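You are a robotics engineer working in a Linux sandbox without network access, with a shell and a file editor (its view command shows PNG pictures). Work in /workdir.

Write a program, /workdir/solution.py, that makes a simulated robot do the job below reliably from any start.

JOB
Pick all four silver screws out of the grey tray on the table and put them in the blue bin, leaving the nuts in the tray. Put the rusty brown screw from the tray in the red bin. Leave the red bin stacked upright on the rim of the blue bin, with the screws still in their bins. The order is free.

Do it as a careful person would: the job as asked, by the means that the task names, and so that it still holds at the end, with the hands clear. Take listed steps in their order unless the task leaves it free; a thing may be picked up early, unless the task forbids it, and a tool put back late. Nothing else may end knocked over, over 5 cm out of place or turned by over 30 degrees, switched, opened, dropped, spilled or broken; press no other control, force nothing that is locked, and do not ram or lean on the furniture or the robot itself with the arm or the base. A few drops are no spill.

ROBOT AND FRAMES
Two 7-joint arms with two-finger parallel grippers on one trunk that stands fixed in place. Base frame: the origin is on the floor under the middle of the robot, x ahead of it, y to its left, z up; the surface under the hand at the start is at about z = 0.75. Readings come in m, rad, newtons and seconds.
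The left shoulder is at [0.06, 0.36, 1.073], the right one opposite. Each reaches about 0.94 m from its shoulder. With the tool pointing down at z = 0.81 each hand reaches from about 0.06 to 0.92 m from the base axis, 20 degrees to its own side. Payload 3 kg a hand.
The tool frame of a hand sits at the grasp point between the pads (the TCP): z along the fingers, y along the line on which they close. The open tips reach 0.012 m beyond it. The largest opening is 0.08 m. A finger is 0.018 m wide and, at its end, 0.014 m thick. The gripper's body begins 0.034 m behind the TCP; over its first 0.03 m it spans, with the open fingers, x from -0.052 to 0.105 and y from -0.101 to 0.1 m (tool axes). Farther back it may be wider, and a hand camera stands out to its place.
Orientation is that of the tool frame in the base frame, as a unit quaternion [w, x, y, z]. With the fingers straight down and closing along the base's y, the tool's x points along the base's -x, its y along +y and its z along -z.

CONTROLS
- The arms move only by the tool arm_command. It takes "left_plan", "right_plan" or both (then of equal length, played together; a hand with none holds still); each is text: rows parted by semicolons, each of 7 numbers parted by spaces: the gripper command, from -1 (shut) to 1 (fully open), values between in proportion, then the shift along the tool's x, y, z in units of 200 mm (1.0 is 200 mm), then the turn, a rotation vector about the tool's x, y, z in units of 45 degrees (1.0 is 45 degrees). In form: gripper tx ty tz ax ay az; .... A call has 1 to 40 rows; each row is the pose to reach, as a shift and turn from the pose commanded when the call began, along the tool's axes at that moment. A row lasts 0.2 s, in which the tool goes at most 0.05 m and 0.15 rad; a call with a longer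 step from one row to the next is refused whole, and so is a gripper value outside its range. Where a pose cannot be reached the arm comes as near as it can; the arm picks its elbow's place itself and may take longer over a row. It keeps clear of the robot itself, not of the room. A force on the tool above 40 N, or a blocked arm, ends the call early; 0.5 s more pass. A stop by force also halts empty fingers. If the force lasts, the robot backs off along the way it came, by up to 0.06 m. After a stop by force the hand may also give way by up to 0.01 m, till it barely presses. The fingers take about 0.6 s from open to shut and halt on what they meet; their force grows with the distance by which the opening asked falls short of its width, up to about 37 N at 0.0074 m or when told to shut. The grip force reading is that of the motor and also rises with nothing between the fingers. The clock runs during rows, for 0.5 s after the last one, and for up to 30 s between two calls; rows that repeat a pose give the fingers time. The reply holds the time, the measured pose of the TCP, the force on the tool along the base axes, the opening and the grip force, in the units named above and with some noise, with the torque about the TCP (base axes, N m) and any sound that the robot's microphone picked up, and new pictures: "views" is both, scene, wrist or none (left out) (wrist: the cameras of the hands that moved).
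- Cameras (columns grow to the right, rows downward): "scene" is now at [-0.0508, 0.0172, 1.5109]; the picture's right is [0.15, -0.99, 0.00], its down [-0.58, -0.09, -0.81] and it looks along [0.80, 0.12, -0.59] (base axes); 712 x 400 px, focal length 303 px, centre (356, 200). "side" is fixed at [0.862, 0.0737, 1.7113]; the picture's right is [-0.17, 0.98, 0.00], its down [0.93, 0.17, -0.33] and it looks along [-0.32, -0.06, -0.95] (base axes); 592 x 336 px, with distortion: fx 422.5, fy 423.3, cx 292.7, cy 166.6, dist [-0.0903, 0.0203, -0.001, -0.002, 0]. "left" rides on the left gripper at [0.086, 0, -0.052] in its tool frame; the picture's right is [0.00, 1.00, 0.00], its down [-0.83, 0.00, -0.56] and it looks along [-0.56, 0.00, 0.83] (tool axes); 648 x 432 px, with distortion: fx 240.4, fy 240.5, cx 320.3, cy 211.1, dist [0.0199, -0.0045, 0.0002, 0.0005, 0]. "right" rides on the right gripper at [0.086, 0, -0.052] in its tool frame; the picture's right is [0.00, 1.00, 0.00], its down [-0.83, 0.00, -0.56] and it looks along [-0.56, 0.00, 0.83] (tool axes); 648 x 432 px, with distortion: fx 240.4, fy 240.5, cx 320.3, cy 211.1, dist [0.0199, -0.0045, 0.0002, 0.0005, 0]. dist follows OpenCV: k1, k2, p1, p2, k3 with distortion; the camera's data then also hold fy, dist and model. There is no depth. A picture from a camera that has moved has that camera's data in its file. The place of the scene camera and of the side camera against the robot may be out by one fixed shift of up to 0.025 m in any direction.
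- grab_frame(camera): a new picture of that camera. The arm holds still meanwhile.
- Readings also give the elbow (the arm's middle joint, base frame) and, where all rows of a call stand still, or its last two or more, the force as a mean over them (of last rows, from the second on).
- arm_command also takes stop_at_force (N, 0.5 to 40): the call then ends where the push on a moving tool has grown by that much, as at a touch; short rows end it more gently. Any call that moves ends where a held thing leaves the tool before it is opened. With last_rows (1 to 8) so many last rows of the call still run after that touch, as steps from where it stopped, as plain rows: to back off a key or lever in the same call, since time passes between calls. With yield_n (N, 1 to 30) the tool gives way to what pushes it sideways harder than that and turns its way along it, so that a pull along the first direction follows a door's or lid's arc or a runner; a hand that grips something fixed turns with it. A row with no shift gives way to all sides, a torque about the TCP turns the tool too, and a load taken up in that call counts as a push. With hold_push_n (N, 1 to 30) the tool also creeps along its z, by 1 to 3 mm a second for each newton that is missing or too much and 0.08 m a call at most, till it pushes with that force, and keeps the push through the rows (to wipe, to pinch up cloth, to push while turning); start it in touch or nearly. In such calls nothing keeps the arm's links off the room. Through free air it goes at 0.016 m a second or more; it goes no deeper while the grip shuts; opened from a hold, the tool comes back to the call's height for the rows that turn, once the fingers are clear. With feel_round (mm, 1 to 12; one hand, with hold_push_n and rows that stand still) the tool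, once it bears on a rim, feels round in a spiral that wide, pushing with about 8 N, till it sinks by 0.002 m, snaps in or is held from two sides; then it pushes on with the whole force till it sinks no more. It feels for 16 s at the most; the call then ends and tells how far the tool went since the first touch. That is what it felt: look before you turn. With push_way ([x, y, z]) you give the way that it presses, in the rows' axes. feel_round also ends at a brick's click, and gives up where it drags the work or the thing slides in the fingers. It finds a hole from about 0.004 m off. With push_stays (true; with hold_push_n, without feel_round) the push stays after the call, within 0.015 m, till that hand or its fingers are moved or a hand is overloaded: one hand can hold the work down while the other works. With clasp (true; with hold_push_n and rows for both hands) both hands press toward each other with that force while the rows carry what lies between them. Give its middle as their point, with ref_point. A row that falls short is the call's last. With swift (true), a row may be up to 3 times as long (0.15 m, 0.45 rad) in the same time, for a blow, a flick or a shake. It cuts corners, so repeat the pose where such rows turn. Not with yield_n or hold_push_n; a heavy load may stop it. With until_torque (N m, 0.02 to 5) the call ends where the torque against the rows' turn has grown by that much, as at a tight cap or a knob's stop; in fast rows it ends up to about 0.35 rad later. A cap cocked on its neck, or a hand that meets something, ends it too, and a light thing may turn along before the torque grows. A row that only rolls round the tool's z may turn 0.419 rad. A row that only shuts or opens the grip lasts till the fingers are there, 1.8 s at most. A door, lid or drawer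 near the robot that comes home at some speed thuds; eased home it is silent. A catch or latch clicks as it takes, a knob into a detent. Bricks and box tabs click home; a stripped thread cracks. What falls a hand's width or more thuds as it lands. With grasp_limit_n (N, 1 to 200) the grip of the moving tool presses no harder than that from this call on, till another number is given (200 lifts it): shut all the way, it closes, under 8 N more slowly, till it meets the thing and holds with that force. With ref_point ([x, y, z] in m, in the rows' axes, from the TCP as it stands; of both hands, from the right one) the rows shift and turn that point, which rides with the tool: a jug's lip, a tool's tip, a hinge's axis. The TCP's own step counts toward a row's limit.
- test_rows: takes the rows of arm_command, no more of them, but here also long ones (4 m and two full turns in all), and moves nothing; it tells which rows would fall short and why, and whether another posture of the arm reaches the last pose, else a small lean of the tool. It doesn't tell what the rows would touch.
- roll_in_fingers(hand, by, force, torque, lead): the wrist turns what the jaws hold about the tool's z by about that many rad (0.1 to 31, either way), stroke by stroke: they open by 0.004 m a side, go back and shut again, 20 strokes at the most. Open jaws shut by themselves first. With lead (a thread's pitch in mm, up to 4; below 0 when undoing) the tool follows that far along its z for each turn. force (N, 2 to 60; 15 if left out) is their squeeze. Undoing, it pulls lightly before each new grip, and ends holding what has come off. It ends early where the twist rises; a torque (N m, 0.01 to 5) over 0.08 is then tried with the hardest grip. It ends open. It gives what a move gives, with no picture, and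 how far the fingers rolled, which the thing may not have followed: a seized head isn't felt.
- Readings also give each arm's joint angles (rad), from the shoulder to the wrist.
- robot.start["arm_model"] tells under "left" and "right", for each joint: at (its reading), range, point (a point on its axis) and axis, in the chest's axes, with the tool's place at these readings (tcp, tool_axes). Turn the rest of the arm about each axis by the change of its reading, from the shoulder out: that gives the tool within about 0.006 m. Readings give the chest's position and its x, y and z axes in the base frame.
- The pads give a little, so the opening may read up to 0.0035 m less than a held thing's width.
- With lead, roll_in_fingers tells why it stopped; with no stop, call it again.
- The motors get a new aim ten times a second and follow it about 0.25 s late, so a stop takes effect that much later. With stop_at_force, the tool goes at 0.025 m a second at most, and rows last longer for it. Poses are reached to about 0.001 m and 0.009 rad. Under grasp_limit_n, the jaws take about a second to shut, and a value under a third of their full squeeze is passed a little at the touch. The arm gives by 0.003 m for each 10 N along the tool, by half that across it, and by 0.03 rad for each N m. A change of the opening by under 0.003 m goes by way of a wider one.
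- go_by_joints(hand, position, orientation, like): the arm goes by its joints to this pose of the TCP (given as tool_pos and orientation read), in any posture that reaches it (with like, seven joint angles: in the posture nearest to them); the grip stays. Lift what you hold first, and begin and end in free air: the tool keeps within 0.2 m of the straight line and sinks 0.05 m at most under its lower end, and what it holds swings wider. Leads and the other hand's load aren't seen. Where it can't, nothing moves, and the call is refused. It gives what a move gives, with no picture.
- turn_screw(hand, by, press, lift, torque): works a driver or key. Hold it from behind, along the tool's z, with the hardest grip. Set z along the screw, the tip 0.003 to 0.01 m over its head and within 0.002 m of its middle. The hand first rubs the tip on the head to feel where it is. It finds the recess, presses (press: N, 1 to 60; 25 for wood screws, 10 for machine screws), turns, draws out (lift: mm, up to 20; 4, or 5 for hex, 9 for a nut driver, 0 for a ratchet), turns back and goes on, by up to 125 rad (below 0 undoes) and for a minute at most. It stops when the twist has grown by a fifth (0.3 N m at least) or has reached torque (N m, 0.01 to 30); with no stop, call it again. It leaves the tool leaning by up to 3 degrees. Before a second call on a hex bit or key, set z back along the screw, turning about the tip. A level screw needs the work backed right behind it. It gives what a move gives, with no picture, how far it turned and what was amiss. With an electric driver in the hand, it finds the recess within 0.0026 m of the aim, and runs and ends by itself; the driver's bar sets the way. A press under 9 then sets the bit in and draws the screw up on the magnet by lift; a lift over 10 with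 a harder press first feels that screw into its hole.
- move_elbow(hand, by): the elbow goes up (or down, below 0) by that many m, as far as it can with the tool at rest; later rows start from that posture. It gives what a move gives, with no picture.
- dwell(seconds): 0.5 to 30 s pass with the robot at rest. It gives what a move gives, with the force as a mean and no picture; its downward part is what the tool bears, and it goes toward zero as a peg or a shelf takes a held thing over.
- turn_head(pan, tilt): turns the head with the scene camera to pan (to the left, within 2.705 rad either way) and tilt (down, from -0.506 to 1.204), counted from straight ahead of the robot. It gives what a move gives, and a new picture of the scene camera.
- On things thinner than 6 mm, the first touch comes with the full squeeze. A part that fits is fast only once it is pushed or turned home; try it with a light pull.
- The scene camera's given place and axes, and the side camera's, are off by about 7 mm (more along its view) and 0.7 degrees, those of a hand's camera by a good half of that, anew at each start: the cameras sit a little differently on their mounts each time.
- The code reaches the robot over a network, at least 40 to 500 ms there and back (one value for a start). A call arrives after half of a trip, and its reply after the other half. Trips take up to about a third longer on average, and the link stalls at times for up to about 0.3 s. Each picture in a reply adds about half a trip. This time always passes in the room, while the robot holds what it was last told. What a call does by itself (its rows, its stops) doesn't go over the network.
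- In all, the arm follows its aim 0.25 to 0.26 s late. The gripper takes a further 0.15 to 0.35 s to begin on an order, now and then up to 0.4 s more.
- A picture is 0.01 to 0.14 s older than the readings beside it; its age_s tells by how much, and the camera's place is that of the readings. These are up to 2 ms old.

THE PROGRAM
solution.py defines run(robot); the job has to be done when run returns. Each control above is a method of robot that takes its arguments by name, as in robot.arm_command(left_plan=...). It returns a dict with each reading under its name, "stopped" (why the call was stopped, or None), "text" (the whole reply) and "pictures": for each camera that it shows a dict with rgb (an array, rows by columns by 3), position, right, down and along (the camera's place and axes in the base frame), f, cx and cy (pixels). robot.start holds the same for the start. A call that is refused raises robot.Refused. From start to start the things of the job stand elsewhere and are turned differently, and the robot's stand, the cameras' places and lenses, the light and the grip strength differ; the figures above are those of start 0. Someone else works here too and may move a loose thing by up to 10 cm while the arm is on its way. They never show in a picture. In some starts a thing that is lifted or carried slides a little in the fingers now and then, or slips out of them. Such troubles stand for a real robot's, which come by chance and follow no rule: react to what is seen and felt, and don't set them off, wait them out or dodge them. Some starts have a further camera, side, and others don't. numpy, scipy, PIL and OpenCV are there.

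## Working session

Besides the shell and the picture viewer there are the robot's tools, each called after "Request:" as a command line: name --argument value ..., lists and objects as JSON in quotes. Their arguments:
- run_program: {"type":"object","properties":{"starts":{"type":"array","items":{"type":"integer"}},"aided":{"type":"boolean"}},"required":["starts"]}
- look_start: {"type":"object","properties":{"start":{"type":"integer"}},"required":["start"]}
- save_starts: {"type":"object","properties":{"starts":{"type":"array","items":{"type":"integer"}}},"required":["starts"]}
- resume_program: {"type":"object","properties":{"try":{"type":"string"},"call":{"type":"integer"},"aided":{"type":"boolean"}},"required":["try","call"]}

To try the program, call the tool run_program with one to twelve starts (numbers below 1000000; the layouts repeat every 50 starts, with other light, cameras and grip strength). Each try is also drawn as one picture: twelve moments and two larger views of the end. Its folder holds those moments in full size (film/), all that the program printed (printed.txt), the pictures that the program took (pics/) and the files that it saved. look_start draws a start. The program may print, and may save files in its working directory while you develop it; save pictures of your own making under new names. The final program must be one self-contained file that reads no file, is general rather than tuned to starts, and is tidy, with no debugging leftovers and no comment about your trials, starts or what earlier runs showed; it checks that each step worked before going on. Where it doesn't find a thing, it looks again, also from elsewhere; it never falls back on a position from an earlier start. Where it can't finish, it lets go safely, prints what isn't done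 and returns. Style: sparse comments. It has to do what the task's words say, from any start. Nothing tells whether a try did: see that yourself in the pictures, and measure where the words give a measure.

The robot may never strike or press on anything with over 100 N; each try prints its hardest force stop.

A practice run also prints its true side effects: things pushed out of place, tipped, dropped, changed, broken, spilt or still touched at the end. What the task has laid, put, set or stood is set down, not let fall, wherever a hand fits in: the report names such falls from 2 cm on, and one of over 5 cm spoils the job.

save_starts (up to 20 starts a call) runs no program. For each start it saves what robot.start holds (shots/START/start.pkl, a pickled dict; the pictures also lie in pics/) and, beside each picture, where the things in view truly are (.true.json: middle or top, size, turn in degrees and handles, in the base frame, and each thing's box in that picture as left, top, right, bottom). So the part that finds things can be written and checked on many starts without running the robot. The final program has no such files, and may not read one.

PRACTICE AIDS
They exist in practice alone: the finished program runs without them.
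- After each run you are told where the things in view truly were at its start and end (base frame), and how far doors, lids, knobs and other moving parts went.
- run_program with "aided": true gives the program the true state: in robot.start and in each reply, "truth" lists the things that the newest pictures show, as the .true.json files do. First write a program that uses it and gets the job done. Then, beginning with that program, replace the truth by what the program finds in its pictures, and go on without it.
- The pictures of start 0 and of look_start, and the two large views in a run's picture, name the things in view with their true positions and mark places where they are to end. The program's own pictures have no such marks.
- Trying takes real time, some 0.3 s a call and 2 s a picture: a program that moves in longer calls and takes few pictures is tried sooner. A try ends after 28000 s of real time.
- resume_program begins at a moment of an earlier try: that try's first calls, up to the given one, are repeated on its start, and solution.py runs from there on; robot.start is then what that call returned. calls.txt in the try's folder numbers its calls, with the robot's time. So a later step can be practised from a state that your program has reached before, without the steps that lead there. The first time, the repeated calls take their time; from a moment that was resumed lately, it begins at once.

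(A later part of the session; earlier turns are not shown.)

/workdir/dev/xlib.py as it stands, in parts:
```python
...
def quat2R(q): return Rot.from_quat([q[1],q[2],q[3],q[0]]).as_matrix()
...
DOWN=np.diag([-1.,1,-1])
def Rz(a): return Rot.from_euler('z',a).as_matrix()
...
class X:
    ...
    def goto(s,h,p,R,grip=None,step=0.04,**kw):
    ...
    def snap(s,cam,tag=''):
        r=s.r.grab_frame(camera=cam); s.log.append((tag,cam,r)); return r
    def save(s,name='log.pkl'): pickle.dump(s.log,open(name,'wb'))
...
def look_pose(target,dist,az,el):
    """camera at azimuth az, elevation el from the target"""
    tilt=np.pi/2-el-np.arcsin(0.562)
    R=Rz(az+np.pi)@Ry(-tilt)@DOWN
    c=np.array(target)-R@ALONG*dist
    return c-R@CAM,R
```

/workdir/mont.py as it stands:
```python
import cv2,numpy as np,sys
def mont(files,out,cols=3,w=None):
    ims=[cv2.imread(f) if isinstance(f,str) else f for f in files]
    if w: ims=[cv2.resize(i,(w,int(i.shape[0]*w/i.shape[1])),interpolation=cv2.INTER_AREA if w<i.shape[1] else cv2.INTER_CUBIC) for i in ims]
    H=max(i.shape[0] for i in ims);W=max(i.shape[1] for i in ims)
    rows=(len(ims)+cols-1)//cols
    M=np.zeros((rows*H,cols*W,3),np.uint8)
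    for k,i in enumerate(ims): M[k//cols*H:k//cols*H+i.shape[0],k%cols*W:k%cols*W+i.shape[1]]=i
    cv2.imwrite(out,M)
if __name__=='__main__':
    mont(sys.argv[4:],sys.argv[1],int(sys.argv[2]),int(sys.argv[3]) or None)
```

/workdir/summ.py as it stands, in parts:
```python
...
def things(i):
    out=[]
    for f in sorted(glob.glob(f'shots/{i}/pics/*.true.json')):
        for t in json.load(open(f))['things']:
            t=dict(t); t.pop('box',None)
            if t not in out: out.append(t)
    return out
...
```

View /workdir/v/a.png

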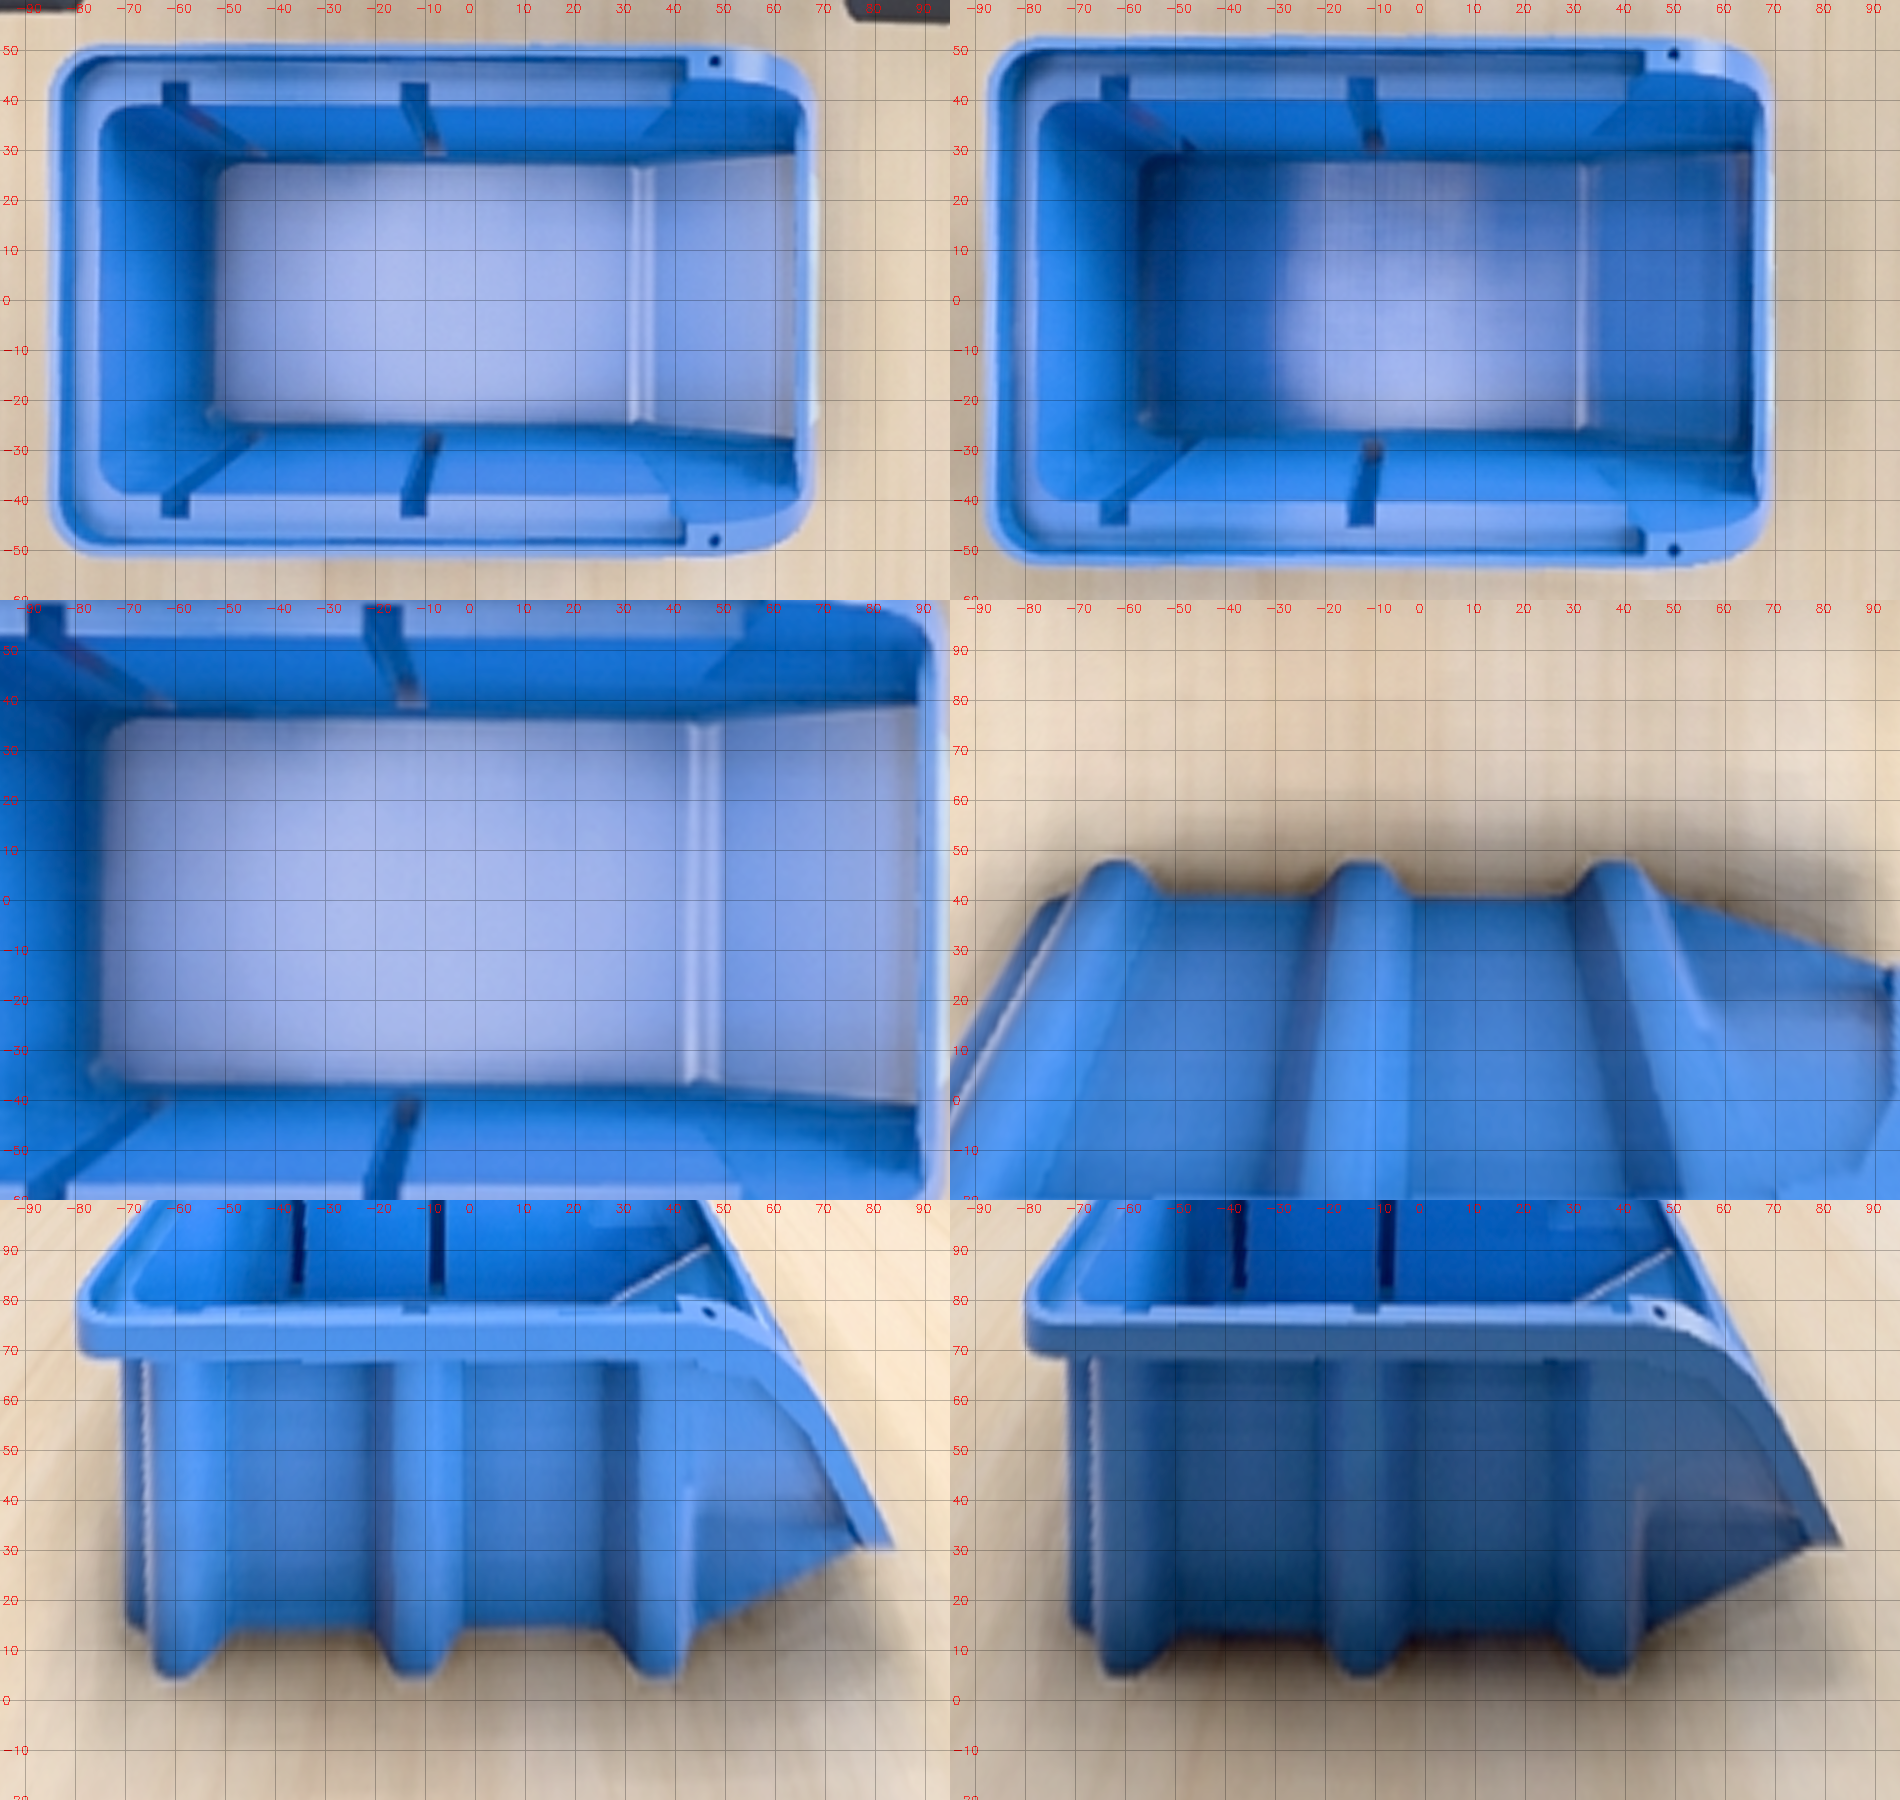

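```bash
cd /workdir; cat dev/xlib.py > solution.py; cat >> solution.py <<'E'
def run(robot):
    x=X(robot)
    x.goto('right',[.45,-.4,1.1],DOWN)
    def probe(tag,p,R,zmin):
        x.goto('left',p,R,grip=-1); x.goto('left',p,R)
        r=x.goto('left',[p[0],p[1],zmin],R,stop_at_force=2.5)
        print('PROBE',tag,r['left_tool_pos'],'above rim',round(r['left_tool_pos'][2]-.867,4),r['stopped'],r['left_wrist_force'],r['left_torque'])
        x.goto('left',p,R)
    x.goto('left',[.67,.2,.95],DOWN,grip=-1)
    for d in (.04,.06,.08,.09,.097,.104):
        probe('y%.3f'%d,[.67,.099+d,.85],DOWN,.79)
    x.goto('left',[.67,.2,.95],DOWN)
    R=Rz(-np.pi/2)@DOWN
    x.goto('left',[.67,.13,.95],R)
    for d in (.014,.02,.026,.032,.04,.05):
        probe('xback%.3f'%d,[.67,.099+d,.85],R,.77)
    x.goto('left',[.67,.15,.95],R)
    R=Rz(np.pi/2)@DOWN
    x.goto('left',[.67,.15,.95],DOWN); x.goto('left',[.67,.13,.95],R)
    for d in (.02,.03,.04,.05,.06,.07,.08,.09,.1,.11):
        probe('xcam%.3f'%d,[.67,.099+d,.85],R,.77)
    x.goto('left',[.67,.2,.95],R)
    x.goto('left',[.45,-.02,.95],R)
    x.goto('left',[.48,-.02,.95],Rz(np.pi/2)@DOWN)
    p=np.array([.48,-.02,.84])
    probe('foam',p,R,.82)
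    for z in (.828,.827,.826,.825,.824,.823,.822):
        x.goto('left',[.48,-.02,z],R)
    x.goto('left',[.48,-.02,1.],R)
    x.goto('left',[.5,.1,1.0],DOWN,grip=-.5)
    for az,el,d in [(-90,10,.22),(-60,10,.25),(-120,-5,.25)]:
        p,R=look_pose([.48,.1,1.04],d+.05,np.radians(az),np.radians(el))
        x.goto('right',p,R); x.snap('right','hand')
    x.goto('left',[.5,.1,1.0],Rz(np.pi/2)@DOWN); x.snap('right','hand')
    x.goto('left',[.5,.1,1.0],Rz(np.pi/3)@DOWN); x.snap('right','hand')
    x.save()
E
```

```text
(no output)
```

Request:
run_program --starts '[9]' --aided true

```text
start 9: the program ran to its end; ended at 191 s after 121 calls; force stops 0; side effects: none; picture: runs/004_start9/film.png
truly, at the start (base frame, m): button head screw middle [0.506, 0.01, 0.826], turned -90.0 degrees; blue parts bin middle [0.472, 0.333, 0.787], turned -89.0 degrees; button head screw middle [0.494, -0.11, 0.819], turned -90.0 degrees; button head screw middle [0.566, -0.11, 0.826], turned -90.0 degrees; button head screw middle [0.614, -0.11, 0.819], turned -90.0 degrees; rusty screw middle [0.494, -0.05, 0.819], turned -90.0 degrees; red parts bin middle [0.235, 0.038, 0.787], turned -174.0 degrees; blue bin's stacking rim top [0.473, 0.333, 0.819], turned -89.0 degrees; hex nut middle [0.591, -0.037, 0.817], turned -71.0 degrees; hex nut middle [0.582, -0.018, 0.817], turned -105.0 degrees; hex nut middle [0.608, -0.035, 0.817], turned -48.0 degrees; grey tray middle [0.556, -0.05, 0.809], turned -90.0 degrees; hex nut middle [0.613, -0.024, 0.817], turned -85.0 degrees; foam insert middle [0.556, -0.05, 0.784], turned -90.0 degrees; hex nut middle [0.604, 0.007, 0.817], turned -62.0 degrees; hex nut middle [0.633, -0.009, 0.82], turned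 -139.0 degrees
truly, at the end (base frame, m): button head screw middle [0.506, 0.006, 0.826], turned -90.0 degrees; blue parts bin middle [0.472, 0.333, 0.787], turned -89.0 degrees; button head screw middle [0.494, -0.114, 0.819], turned -90.0 degrees; button head screw middle [0.566, -0.114, 0.826], turned -90.0 degrees; button head screw middle [0.614, -0.114, 0.819], turned -90.0 degrees; rusty screw middle [0.494, -0.054, 0.819], turned -90.0 degrees; red parts bin middle [0.235, 0.038, 0.787], turned -174.0 degrees; blue bin's stacking rim top [0.473, 0.333, 0.819], turned -89.0 degrees; hex nut middle [0.612, 0.018, 0.817], turned -39.0 degrees; hex nut middle [0.604, 0.003, 0.817], turned -62.0 degrees; hex nut middle [0.582, -0.022, 0.817], turned -105.0 degrees; hex nut middle [0.591, -0.041, 0.817], turned -71.0 degrees; hex nut middle [0.613, -0.028, 0.817], turned -85.0 degrees; hex nut middle [0.64, -0.004, 0.817], turned -53.0 degrees; hex nut middle [0.608, -0.039, 0.817], turned -48.0 degrees; hex nut middle [0.636, -0.014, 0.817], turned -150.0 degrees
truly, parts that move: scale power key slides from 0 (shut) to 2 (open) mm: -0 at the start, -0 to -0 on the way, -0 at the end; scale tare key slides from 0 (shut) to 2 (open) mm: -0 at the start, -0 to -0 on the way, -0 at the end
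g as the tool got [-0.1, 0.4, -0.4] [-0.02, -0.01, -0.01]
left goto [ 0.48 -0.02  0.84] err [ 0.   0.3 -0.5] [-0.     -0.0028  0.0071] None t 159.9 F [0.7, -0.2, 0.4] q [1.573, 0.625, -0.833, 2.117, 0.721, 0.712, 1.82]
left goto [ 0.48  -0.02   0.828] err [-0.5  0.   0.1] [-0.     -0.0028 -0.0028] None t 160.9 F [0.3, 0.3, -0.1] q [1.555, 0.646, -0.808, 2.112, 0.744, 0.695, 1.817]
left goto [ 0.48  -0.02   0.827] err [0.  0.1 0.7] [-0.0028  0.0057 -0.0014] None t 162.0 F [-0.1, 0.1, 0.6] q [1.546, 0.644, -0.801, 2.112, 0.752, 0.693, 1.806]
left goto [ 0.48  -0.02   0.826] err [0.1 0.  0.2] [-0.0028  0.0057 -0.0014] None t 163.0 F [-0.3, 0.2, 3.3] q [1.545, 0.646, -0.799, 2.11, 0.752, 0.691, 1.806]
left goto [ 0.48  -0.02   0.825] err [ 0.1 -0.1  1.2] [ 0.0028 -0.0057 -0.0028] None t 164.1 F [-1.2, 0.2, 5.2] q [1.552, 0.651, -0.806, 2.108, 0.744, 0.695, 1.819]
left goto [ 0.48  -0.02   0.824] err [ 0.2 -0.1  2.2] [0.     0.     0.0057] None t 165.2 F [-2.4, 3.2, 11.2] q [1.546, 0.649, -0.801, 2.108, 0.747, 0.693, 1.806]
left goto [ 0.48  -0.02   0.823] err [ 0.2 -0.2  3.2] [ 0.0028 -0.      0.0057] None t 166.2 F [-4.2, 5.5, 19.3] q [1.546, 0.649, -0.799, 2.108, 0.745, 0.691, 1.808]
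left goto [ 0.48  -0.02   0.822] err [ 0.3 -0.2  4.1] [ 0.0014  0.0014 -0.0014] None t 167.3 F [-4.6, 4.3, 29.2] q [1.545, 0.648, -0.799, 2.11, 0.749, 0.689, 1.812]
left goto [ 0.48 -0.02  1.  ] err [  0.    0.8 -12.9] [ 0.0014  0.0014 -0.0057] None t 169.1 F [-0.3, -0.8, -0.6] q [1.899, 0.41, -1.236, 2.089, 0.476, 0.963, 1.981]
left goto [0.5 0.1 1. ] err [-0.1 -0.9  0.9] [-0.002  0.006  0.006] None t 172.5 F [0.5, -0.2, -0.2] q [1.778, -0.054, -1.239, 2.281, -0.063, 0.887, 0.576]
right goto [ 0.48   -0.0686  1.1123] err [-0.3  0.2 -0.2] [-0.0003  0.0019 -0.0045] None t 176.1 F [0.6, -0.2, 0.8] q [1.143, -0.347, -0.653, 2.419, 0.756, 0.744, -1.6]
right goto [ 0.5791 -0.0716  1.1175] err [-0.2 -0.7  0.5] [ 0.0001  0.0044 -0.0025] None t 178.5 F [0.1, -0.5, -0.3] q [1.033, 0.305, -0.869, 1.747, 0.956, 1.597, -2.126]
right goto [ 0.3743 -0.0831  1.0635] err [-0.5  0.   0.6] [0.0004 0.0022 0.0119] None t 181.8 F [-0.2, 0.3, 0.4] q [1.121, -0.588, -0.335, 2.747, 2.258, 0.115, -2.513]
left goto [0.5 0.1 1. ] err [0.1 1.4 0.2] [-0.     -0.0028 -0.0028] None t 188.4 F [0.4, 0.8, 0.0] q [-0.443, -0.04, 0.972, 2.29, 0.04, 0.874, 2.075]
left goto [0.5 0.1 1. ] err [-0.3 -0.8 -0.1] [0.     0.     0.0044] None t 190.7 F [-0.3, 0.3, -0.1] q [-0.408, -0.033, 0.941, 2.288, 0.035, 0.874, 1.55]
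```

```bash
cd /workdir; grep PROBE runs/004_start9/printed.txt | cut -c1-260; grep -B4 -A1 "PROBE y0.06" runs/004_start9/printed.txt | cut -c1-300;  python3 mont.py v/b.png 3 0 $(ls runs/004_start9/pics/*right.png | tail -5)
```

```text
PROBE y0.040 [0.6704, 0.1385, 0.8331] above rim -0.0339 stopped in row 1 (left hand): the force on the tool changed by as much as was asked; the commanded pose now lies on the row's line, as far along as the tool got [0.4, -0.5, -0.8] [-0.01, 0.01, 0.04]
PROBE y0.060 [0.6703, 0.1592, 0.8329] above rim -0.0341 stopped in row 1 (left hand): the force on the tool changed by as much as was asked; the commanded pose now lies on the row's line, as far along as the tool got [-0.2, -0.1, 0.4] [0.0, -0.01, 0.0]
PROBE y0.080 [0.6697, 0.1782, 0.8329] above rim -0.0341 stopped in row 1 (left hand): the force on the tool changed by as much as was asked; the commanded pose now lies on the row's line, as far along as the tool got [-0.2, 0.6, 0.3] [-0.02, 0.02, 0.03]
PROBE y0.090 [0.6703, 0.1891, 0.8326] above rim -0.0344 stopped in row 1 (left hand): the force on the tool changed by as much as was asked; the commanded pose now lies on the row's line, as far along as the tool got [0.0, 0.4, 1.0] [-0.04, 0.02, 0.06]
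PROBE y0.097 [0.6707, 0.1969, 0.8265] above rim -0.0405 stopped in row 2 (left hand): the force on the tool changed by as much as was asked; the commanded pose now lies on the row's line, as far along as the tool got [-0.2, 0.1, 0.3] [-0.04, 0.01, 0.02]
PROBE y0.104 [0.6696, 0.2022, 0.7895] above rim -0.0775 None [-0.1, 0.6, -0.2] [-0.01, 0.0, -0.02]
PROBE xback0.014 [0.6705, 0.1143, 0.8318] above rim -0.0352 stopped in row 2 (left hand): the force on the tool changed by as much as was asked; the commanded pose now lies on the row's line, as far along as the tool got [-0.3, 0.0, -0.5] [-0.02, 0.01, 0.02]
PROBE xback0.020 [0.6711, 0.1186, 0.8225] above rim -0.0445 stopped in row 2 (left hand): the force on the tool changed by as much as was asked; the commanded pose now lies on the row's line, as far along as the tool got [0.4, 0.2, 0.8] [-0.01, 0.03, 0.01]
PROBE xback0.026 [0.6702, 0.1257, 0.8225] above rim -0.0445 stopped in row 1 (left hand): the force on the tool changed by as much as was asked; the commanded pose now lies on the row's line, as far along as the tool got [-0.4, 1.1, 0.6] [-0.01, 0.02, 0.02]
PROBE xback0.032 [0.6705, 0.1312, 0.8225] above rim -0.0445 stopped in row 2 (left hand): the force on the tool changed by as much as was asked; the commanded pose now lies on the row's line, as far along as the tool got [0.4, 0.7, 0.9] [-0.06, 0.01, 0.01]
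PROBE xback0.040 [0.6705, 0.1385, 0.8224] above rim -0.0446 stopped in row 1 (left hand): the force on the tool changed by as much as was asked; the commanded pose now lies on the row's line, as far along as the tool got [0.6, -0.1, 0.6] [-0.05, 0.04, 0.01]
PROBE xback0.050 [0.6705, 0.1481, 0.8223] above rim -0.0447 stopped in row 1 (left hand): the force on the tool changed by as much as was asked; the commanded pose now lies on the row's line, as far along as the tool got [-0.5, 0.7, 0.7] [-0.05, -0.03, 0.02]
PROBE xcam0.020 [0.6703, 0.1188, 0.7829] above rim -0.0841 stopped in row 2 (left hand): the force on the tool changed by as much as was asked; the commanded pose now lies on the row's line, as far along as the tool got [-0.2, 1.5, 1.6] [-0.13, 0.08, -0.16]
PROBE xcam0.030 [0.6702, 0.1291, 0.7869] above rim -0.0801 stopped in row 2 (left hand): the force on the tool changed by as much as was asked; the commanded pose now lies on the row's line, as far along as the tool got [0.1, -0.5, 0.4] [0.02, 0.03, 0.02]
PROBE xcam0.040 [0.6705, 0.1395, 0.791] above rim -0.076 stopped in row 2 (left hand): the force on the tool changed by as much as was asked; the commanded pose now lies on the row's line, as far along as the tool got [-0.2, 0.2, 1.1] [-0.05, 0.01, -0.05]
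PROBE xcam0.050 [0.6695, 0.1496, 0.7949] above rim -0.0721 stopped in row 3 (left hand): the force on the tool changed by as much as was asked; the commanded pose now lies on the row's line, as far along as the tool got [0.6, 0.3, 0.4] [-0.02, 0.04, -0.01]
PROBE xcam0.060 [0.6708, 0.1586, 0.8068] above rim -0.0602 stopped in row 2 (left hand): the force on the tool changed by as much as was asked; the commanded pose now lies on the row's line, as far along as the tool got [0.4, -0.2, 0.7] [-0.02, -0.02, 0.01]
PROBE xcam0.070 [0.6701, 0.1692, 0.8143] above rim -0.0527 stopped in row 2 (left hand): the force on the tool changed by as much as was asked; the commanded pose now lies on the row's line, as far along as the tool got [-0.1, 0.0, 0.2] [0.04, -0.03, -0.03]
PROBE xcam0.080 [0.6704, 0.1795, 0.8181] above rim -0.0489 stopped in row 1 (left hand): the force on the tool changed by as much as was asked; the commanded pose now lies on the row's line, as far along as the tool got [-0.1, 0.6, 0.4] [-0.1, -0.01, 0.01]
PROBE xcam0.090 [0.67, 0.1895, 0.8173] above rim -0.0497 stopped in row 2 (left hand): the force on the tool changed by as much as was asked; the commanded pose now lies on the row's line, as far along as the tool got [0.0, -0.1, 0.1] [-0.02, 0.01, 0.03]
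PROBE xcam0.100 [0.6699, 0.1997, 0.8022] above rim -0.0648 stopped in row 3 (left hand): the force on the tool changed by as much as was asked; the commanded pose now lies on the row's line, as far along as the tool got [0.2, -0.6, 0.8] [-0.02, -0.03, -0.01]
PROBE xcam0.110 [0.6692, 0.21, 0.77] above rim -0.097 None [-0.8, -0.1, -0.5] [-0.02, 0.0, 0.0]
PROBE foam [0.4796, -0.0206, 0.8265] above rim -0.0405 stopped in row 1 (left hand): the force on the tool changed by as much as was asked; the commanded pose now lies on the row's line, as far along as the tool got [-0.1, 0.4, -0.4] [-0.02, -0.01, -0.01]
left goto [0.67  0.139 0.85 ] err [-1.2  1.   0.4] [-0.004  0.002 -0.002] None t 9.6 F [-0.1, -0.2, -0.3] q [0.222, 0.592, 0.136, 1.827, -0.12, 0.733, 0.428]
left goto [0.67  0.159 0.85 ] err [ 0.3 -1.6  0.5] [-0.002  0.006 -0.002] None t 10.6 F [-0.3, -1.0, 0.3] q [0.194, 0.581, 0.136, 1.845, -0.11, 0.728, 0.391]
left goto [0.67  0.159 0.85 ] err [ 0.   0.6 -0.6] [ 0.004 -0.004 -0.004] None t 11.7 F [-0.4, 0.1, -0.9] q [0.19, 0.578, 0.134, 1.859, -0.11, 0.709, 0.391]
left goto [0.67  0.159 0.79 ] err [ 0.3  0.2 42.9] [ 0.006 -0.004 -0.002] stopped in row 1 (left hand): the force on the tool changed by as much as was asked; the commanded pose now lies on the row's line, as far along as the tool got t 13.5 F [-0.2, -0.1, 0.4] q [0.194, 0.611, 0.131, 1.854, -0.113,
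PROBE y0.060 [0.6703, 0.1592, 0.8329] above rim -0.0341 stopped in row 1 (left hand): the force on the tool changed by as much as was asked; the commanded pose now lies on the row's line, as far along as the tool got [-0.2, -0.1, 0.4] [0.0, -0.01, 0.0]
left goto [0.67  0.159 0.85 ] err [-0.1  0.9 -0.2] [-0.006  0.002 -0.004] None t 14.6 F [0.6, 0.2, -0.3] q [0.195, 0.579, 0.131, 1.854, -0.115, 0.719, 0.394]
```

View /workdir/v/b.png

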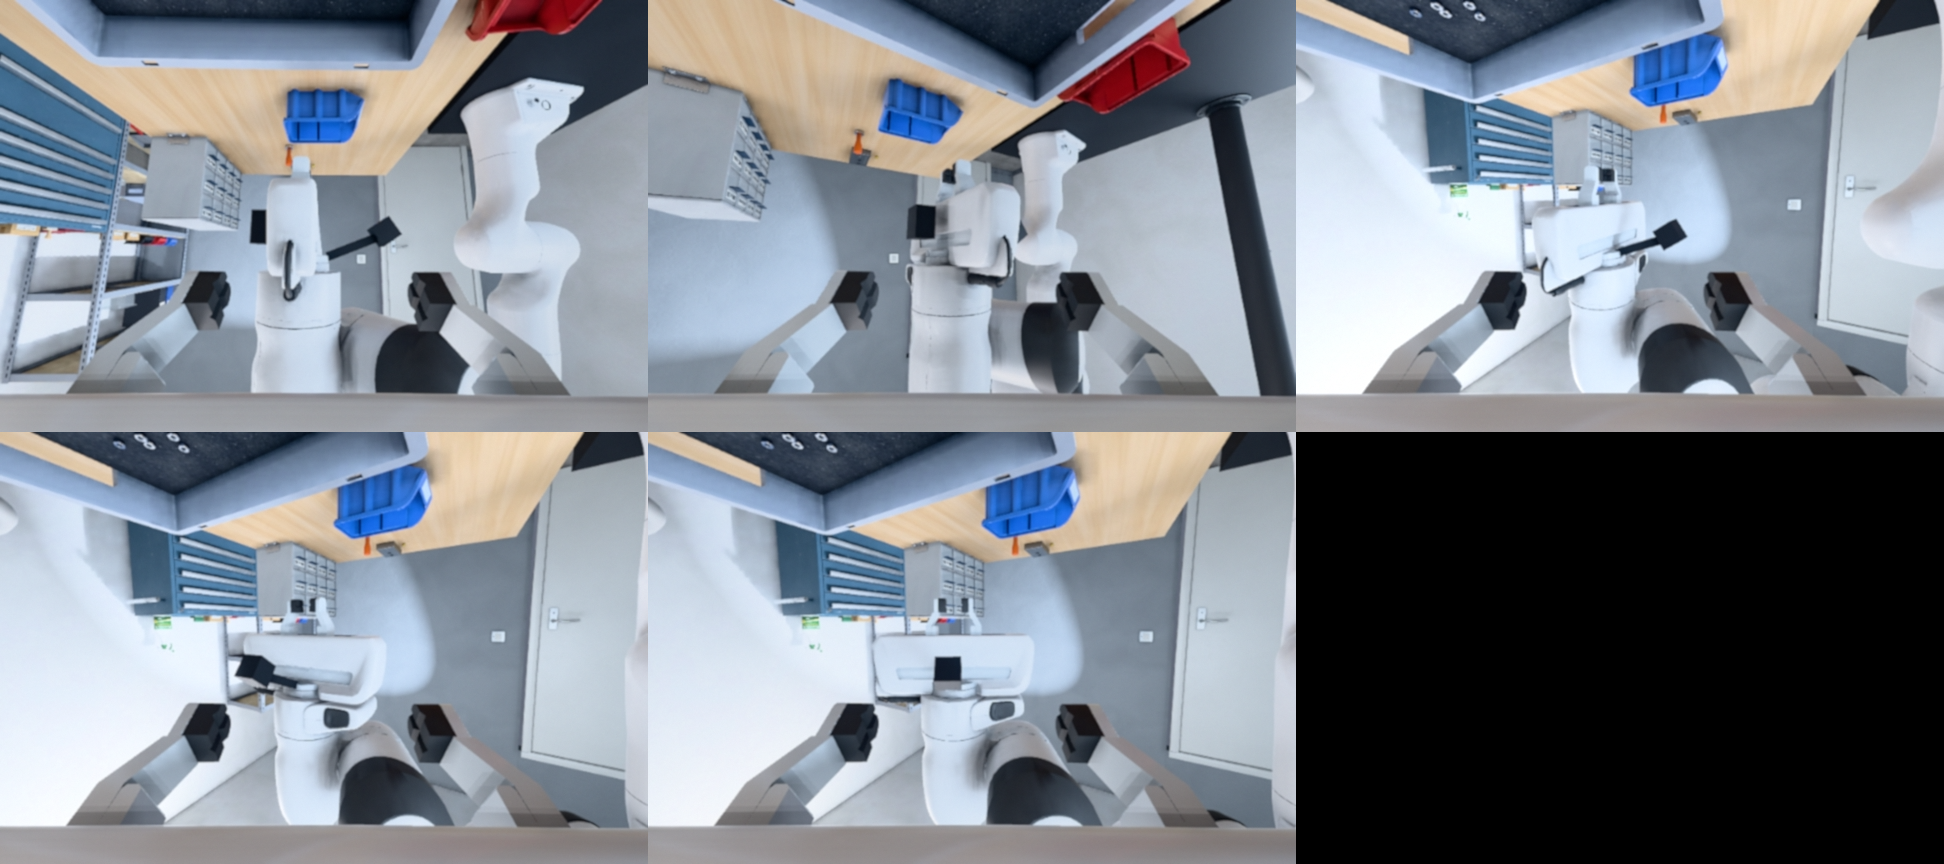

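```bash
cd /workdir; python3 - <<'E'
import pickle,numpy as np,sys
sys.path.insert(0,'dev')
from xlib import *; from summ import things
for i in range(30):
    s=pickle.load(open(f'shots/{i}/start.pkl','rb'))
    o=f'{i:2d} '
    for h in('left','right'):
        p=s['pictures'][h]; R=quat2R(s[h+'_orientation'])
        o+=f"{np.round(R.T@(p['position']-s[h+'_tool_pos'])*1000)} {np.round(R.T@p['along'],2)} f{p['f']} {p['rgb'].shape[:2]} "
    T=things(i)
    d=lambda c:'%.2f/%.2f'%(np.hypot(c[0]-.06,c[1]-.36),np.hypot(c[0]-.06,c[1]+.36))
    o+=f" sc f{s['pictures']['scene']['f']} blue "+d([t for t in T if t['name']=='blue parts bin'][0]['centre'])+' red '+d([t for t in T if t['name']=='red parts bin'][0]['centre'])
    o+=' scr '+' '.join(d(t['centre']) for t in sorted([t for t in T if 'screw' in t['name']],key=lambda t:t['centre']))
    print(o)
E
python3 - <<'E'
import cv2,sys
sys.path.insert(0,'/workdir/dev');sys.path.insert(0,'/workdir')
from mont import mont
mont([cv2.imread(f'/workdir/shots/{i}/pics/000_right.png') for i in range(10,30)],'/workdir/v/a.png',4,480)
E
```

```text
 0 [ 87.  -0. -51.] [-0.56 -0.    0.83] f240.4 (432, 648) [ 86.  -0. -52.] [-0.56 -0.    0.83] f240.4 (432, 648)  sc f303.2 blue 0.64/0.82 red 0.47/0.79 scr 0.81/0.66 0.78/0.68 0.75/0.72 0.87/0.73 0.91/0.77
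 1 [ 85.   0. -50.] [-0.56 -0.    0.83] f240.4 (432, 648) [ 87.   1. -52.] [-0.56 -0.    0.83] f240.4 (432, 648)  sc f312.8 blue 0.61/0.81 red 0.45/0.46 scr 0.75/0.64 0.71/0.66 0.69/0.70 0.81/0.70 0.85/0.75
 2 [ 86.   0. -51.] [-0.56 -0.    0.83] f240.4 (432, 648) [ 87.   0. -52.] [-0.56 -0.    0.83] f240.4 (432, 648)  sc f284.6 blue 0.69/0.71 red 0.48/0.54 scr 0.94/0.68 0.90/0.69 0.87/0.72 0.99/0.75 1.03/0.80
 3 [ 87.  -0. -51.] [-0.56 -0.    0.83] f240.4 (432, 648) [ 86.  -1. -52.] [-0.56 -0.    0.83] f240.4 (432, 648)  sc f314.6 blue 0.82/0.97 red 0.60/0.86 scr 0.88/0.74 0.85/0.76 0.82/0.79 0.94/0.81 0.98/0.85
 4 [ 87.   0. -51.] [-0.56  0.    0.83] f240.4 (432, 648) [ 87.  -1. -53.] [-0.56  0.    0.83] f240.4 (432, 648)  sc f242.9 blue 0.78/0.96 red 0.40/0.53 scr 0.80/0.66 0.77/0.69 0.75/0.72 0.86/0.73 0.90/0.78
 5 [ 86.   1. -51.] [-0.56  0.    0.83] f240.4 (432, 648) [ 87.   1. -52.] [-0.56  0.    0.83] f240.4 (432, 648)  sc f319.1 blue 0.73/0.88 red 0.31/0.53 scr 0.84/0.65 0.80/0.67 0.77/0.70 0.89/0.72 0.93/0.77
 6 [ 86.  -0. -51.] [-0.56 -0.    0.83] f240.4 (432, 648) [ 86.   0. -53.] [-0.56 -0.    0.83] f240.4 (432, 648)  sc f276.9 blue 0.68/0.98 red 0.27/0.58 scr 0.74/0.71 0.71/0.74 0.69/0.79 0.80/0.78 0.84/0.82
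 7 [ 86.   0. -51.] [-0.56  0.    0.83] f240.4 (432, 648) [ 87.   0. -53.] [-0.56  0.    0.83] f240.4 (432, 648)  sc f284.7 blue 0.69/0.91 red 0.25/0.66 scr 0.73/0.62 0.70/0.64 0.67/0.68 0.79/0.68 0.83/0.73
 8 [ 86.   0. -51.] [-0.56 -0.    0.83] f240.4 (432, 648) [ 87.   0. -52.] [-0.56 -0.    0.83] f240.4 (432, 648)  sc f270.5 blue 0.72/1.09 red 0.39/0.97 scr 0.71/0.74 0.68/0.78 0.67/0.82 0.77/0.81 0.81/0.85
 9 [ 87.  -0. -52.] [-0.56 -0.    0.83] f240.4 (432, 648) [ 86.  -0. -52.] [-0.56 -0.    0.83] f240.4 (432, 648)  sc f244.5 blue 0.41/0.81 red 0.37/0.43 scr 0.64/0.50 0.60/0.53 0.57/0.58 0.69/0.56 0.73/0.61
10 [ 86.  -0. -51.] [-0.56 -0.    0.83] f240.4 (432, 648) [ 86.   0. -52.] [-0.56 -0.    0.83] f240.4 (432, 648)  sc f268.2 blue 0.59/0.93 red 0.45/0.52 scr 0.75/0.70 0.72/0.73 0.70/0.77 0.81/0.76 0.85/0.81
11 [ 86.   0. -51.] [-0.56  0.    0.83] f240.4 (432, 648) [ 87.   0. -52.] [-0.56  0.    0.83] f240.4 (432, 648)  sc f252.8 blue 0.68/0.82 red 0.47/0.71 scr 0.85/0.59 0.81/0.60 0.78/0.63 0.90/0.66 0.94/0.71
12 [ 87.   0. -51.] [-0.56 -0.    0.83] f240.4 (432, 648) [ 87.  -1. -52.] [-0.56 -0.    0.83] f240.4 (432, 648)  sc f273.1 blue 0.66/0.84 red 0.41/0.58 scr 0.87/0.64 0.83/0.65 0.80/0.68 0.92/0.71 0.96/0.76
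13 [ 86.   0. -51.] [-0.56 -0.    0.83] f240.4 (432, 648) [ 87.  -1. -52.] [-0.56 -0.    0.83] f240.4 (432, 648)  sc f314.7 blue 0.58/0.89 red 0.32/0.71 scr 0.66/0.53 0.62/0.56 0.60/0.61 0.72/0.60 0.75/0.64
14 [ 86.   0. -51.] [-0.56  0.    0.83] f240.4 (432, 648) [ 87.   1. -53.] [-0.56  0.    0.83] f240.4 (432, 648)  sc f241.3 blue 0.86/0.96 red 0.37/0.52 scr 0.85/0.64 0.81/0.66 0.79/0.69 0.91/0.71 0.94/0.76
15 [ 87.   0. -51.] [-0.56  0.    0.83] f240.4 (432, 648) [ 87.  -1. -52.] [-0.56  0.    0.83] f240.4 (432, 648)  sc f240.7 blue 0.72/0.99 red 0.35/0.51 scr 0.77/0.66 0.73/0.68 0.71/0.72 0.82/0.72 0.86/0.77
16 [ 87.   0. -51.] [-0.56  0.    0.83] f240.4 (432, 648) [ 86.  -1. -53.] [-0.56  0.    0.83] f240.4 (432, 648)  sc f300.9 blue 0.64/0.80 red 0.59/0.34 scr 0.87/0.64 0.83/0.65 0.80/0.68 0.92/0.71 0.96/0.76
17 [ 87.   1. -51.] [-0.56  0.    0.83] f240.4 (432, 648) [ 87.   0. -52.] [-0.56  0.    0.83] f240.4 (432, 648)  sc f246.3 blue 0.56/0.74 red 0.46/0.43 scr 0.85/0.70 0.82/0.72 0.79/0.76 0.91/0.77 0.95/0.82
18 [ 86.  -0. -51.] [-0.56 -0.    0.83] f240.4 (432, 648) [ 86.   1. -52.] [-0.56 -0.    0.83] f240.4 (432, 648)  sc f285.0 blue 0.62/0.88 red 0.48/0.45 scr 0.89/0.69 0.85/0.71 0.82/0.74 0.94/0.76 0.98/0.81
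19 [ 87.   0. -51.] [-0.56 -0.    0.83] f240.4 (432, 648) [ 86.  -1. -53.] [-0.56 -0.    0.83] f240.4 (432, 648)  sc f279.2 blue 0.78/0.89 red 0.61/0.64 scr 0.90/0.63 0.85/0.64 0.82/0.67 0.95/0.70 0.98/0.75
20 [ 87.  -0. -51.] [-0.56  0.    0.83] f240.4 (432, 648) [ 86.  -0. -52.] [-0.56  0.    0.83] f240.4 (432, 648)  sc f245.2 blue 0.64/1.02 red 0.38/0.65 scr 0.68/0.78 0.66/0.82 0.65/0.87 0.74/0.84 0.79/0.88
21 [ 87.   0. -51.] [-0.56 -0.    0.83] f240.4 (432, 648) [ 87.  -1. -53.] [-0.56 -0.    0.83] f240.4 (432, 648)  sc f304.3 blue 0.71/0.98 red 0.35/0.56 scr 0.74/0.63 0.71/0.65 0.68/0.69 0.80/0.69 0.84/0.74
22 [ 88.   0. -50.] [-0.56  0.    0.83] f240.4 (432, 648) [ 87.   0. -52.] [-0.56  0.    0.83] f240.4 (432, 648)  sc f253.1 blue 0.66/0.82 red 0.54/0.68 scr 0.89/0.69 0.85/0.71 0.82/0.74 0.94/0.76 0.98/0.81
23 [ 87.   0. -51.] [-0.56 -0.    0.83] f240.4 (432, 648) [ 87.  -0. -52.] [-0.56 -0.    0.83] f240.4 (432, 648)  sc f296.9 blue 0.61/0.74 red 0.47/0.42 scr 0.88/0.64 0.84/0.65 0.81/0.68 0.93/0.71 0.97/0.75
24 [ 87.  -0. -51.] [-0.56 -0.    0.83] f240.4 (432, 648) [ 86.   1. -53.] [-0.56 -0.    0.83] f240.4 (432, 648)  sc f240.7 blue 0.62/0.77 red 0.46/0.39 scr 0.90/0.63 0.85/0.64 0.82/0.67 0.95/0.70 0.98/0.75
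25 [ 87.   0. -51.] [-0.56  0.    0.83] f240.4 (432, 648) [ 87.   0. -53.] [-0.56  0.    0.83] f240.4 (432, 648)  sc f268.2 blue 0.54/0.79 red 0.28/0.69 scr 0.68/0.48 0.63/0.51 0.60/0.55 0.72/0.54 0.76/0.59
26 [ 86.  -1. -51.] [-0.56 -0.    0.83] f240.4 (432, 648) [ 86.   1. -52.] [-0.56 -0.    0.83] f240.4 (432, 648)  sc f296.4 blue 0.81/0.94 red 0.43/0.69 scr 0.83/0.65 0.79/0.67 0.77/0.71 0.89/0.72 0.92/0.77
27 [ 86.  -0. -51.] [-0.56  0.    0.83] f240.4 (432, 648) [ 86.   0. -52.] [-0.56  0.    0.83] f240.4 (432, 648)  sc f243.4 blue 0.66/1.07 red 0.26/0.85 scr 0.70/0.76 0.67/0.79 0.66/0.84 0.76/0.82 0.81/0.86
28 [ 87.  -0. -51.] [-0.56 -0.    0.83] f240.4 (432, 648) [ 86.  -0. -52.] [-0.56 -0.    0.83] f240.4 (432, 648)  sc f269.0 blue 0.69/0.98 red 0.27/0.78 scr 0.74/0.71 0.71/0.74 0.69/0.78 0.80/0.77 0.84/0.82
29 [ 87.   0. -51.] [-0.56  0.    0.83] f240.4 (432, 648) [ 87.  -1. -52.] [-0.56  0.    0.83] f240.4 (432, 648)  sc f330.5 blue 0.48/0.86 red 0.48/0.54 scr 0.82/0.73 0.78/0.75 0.77/0.79 0.88/0.80 0.92/0.84
```

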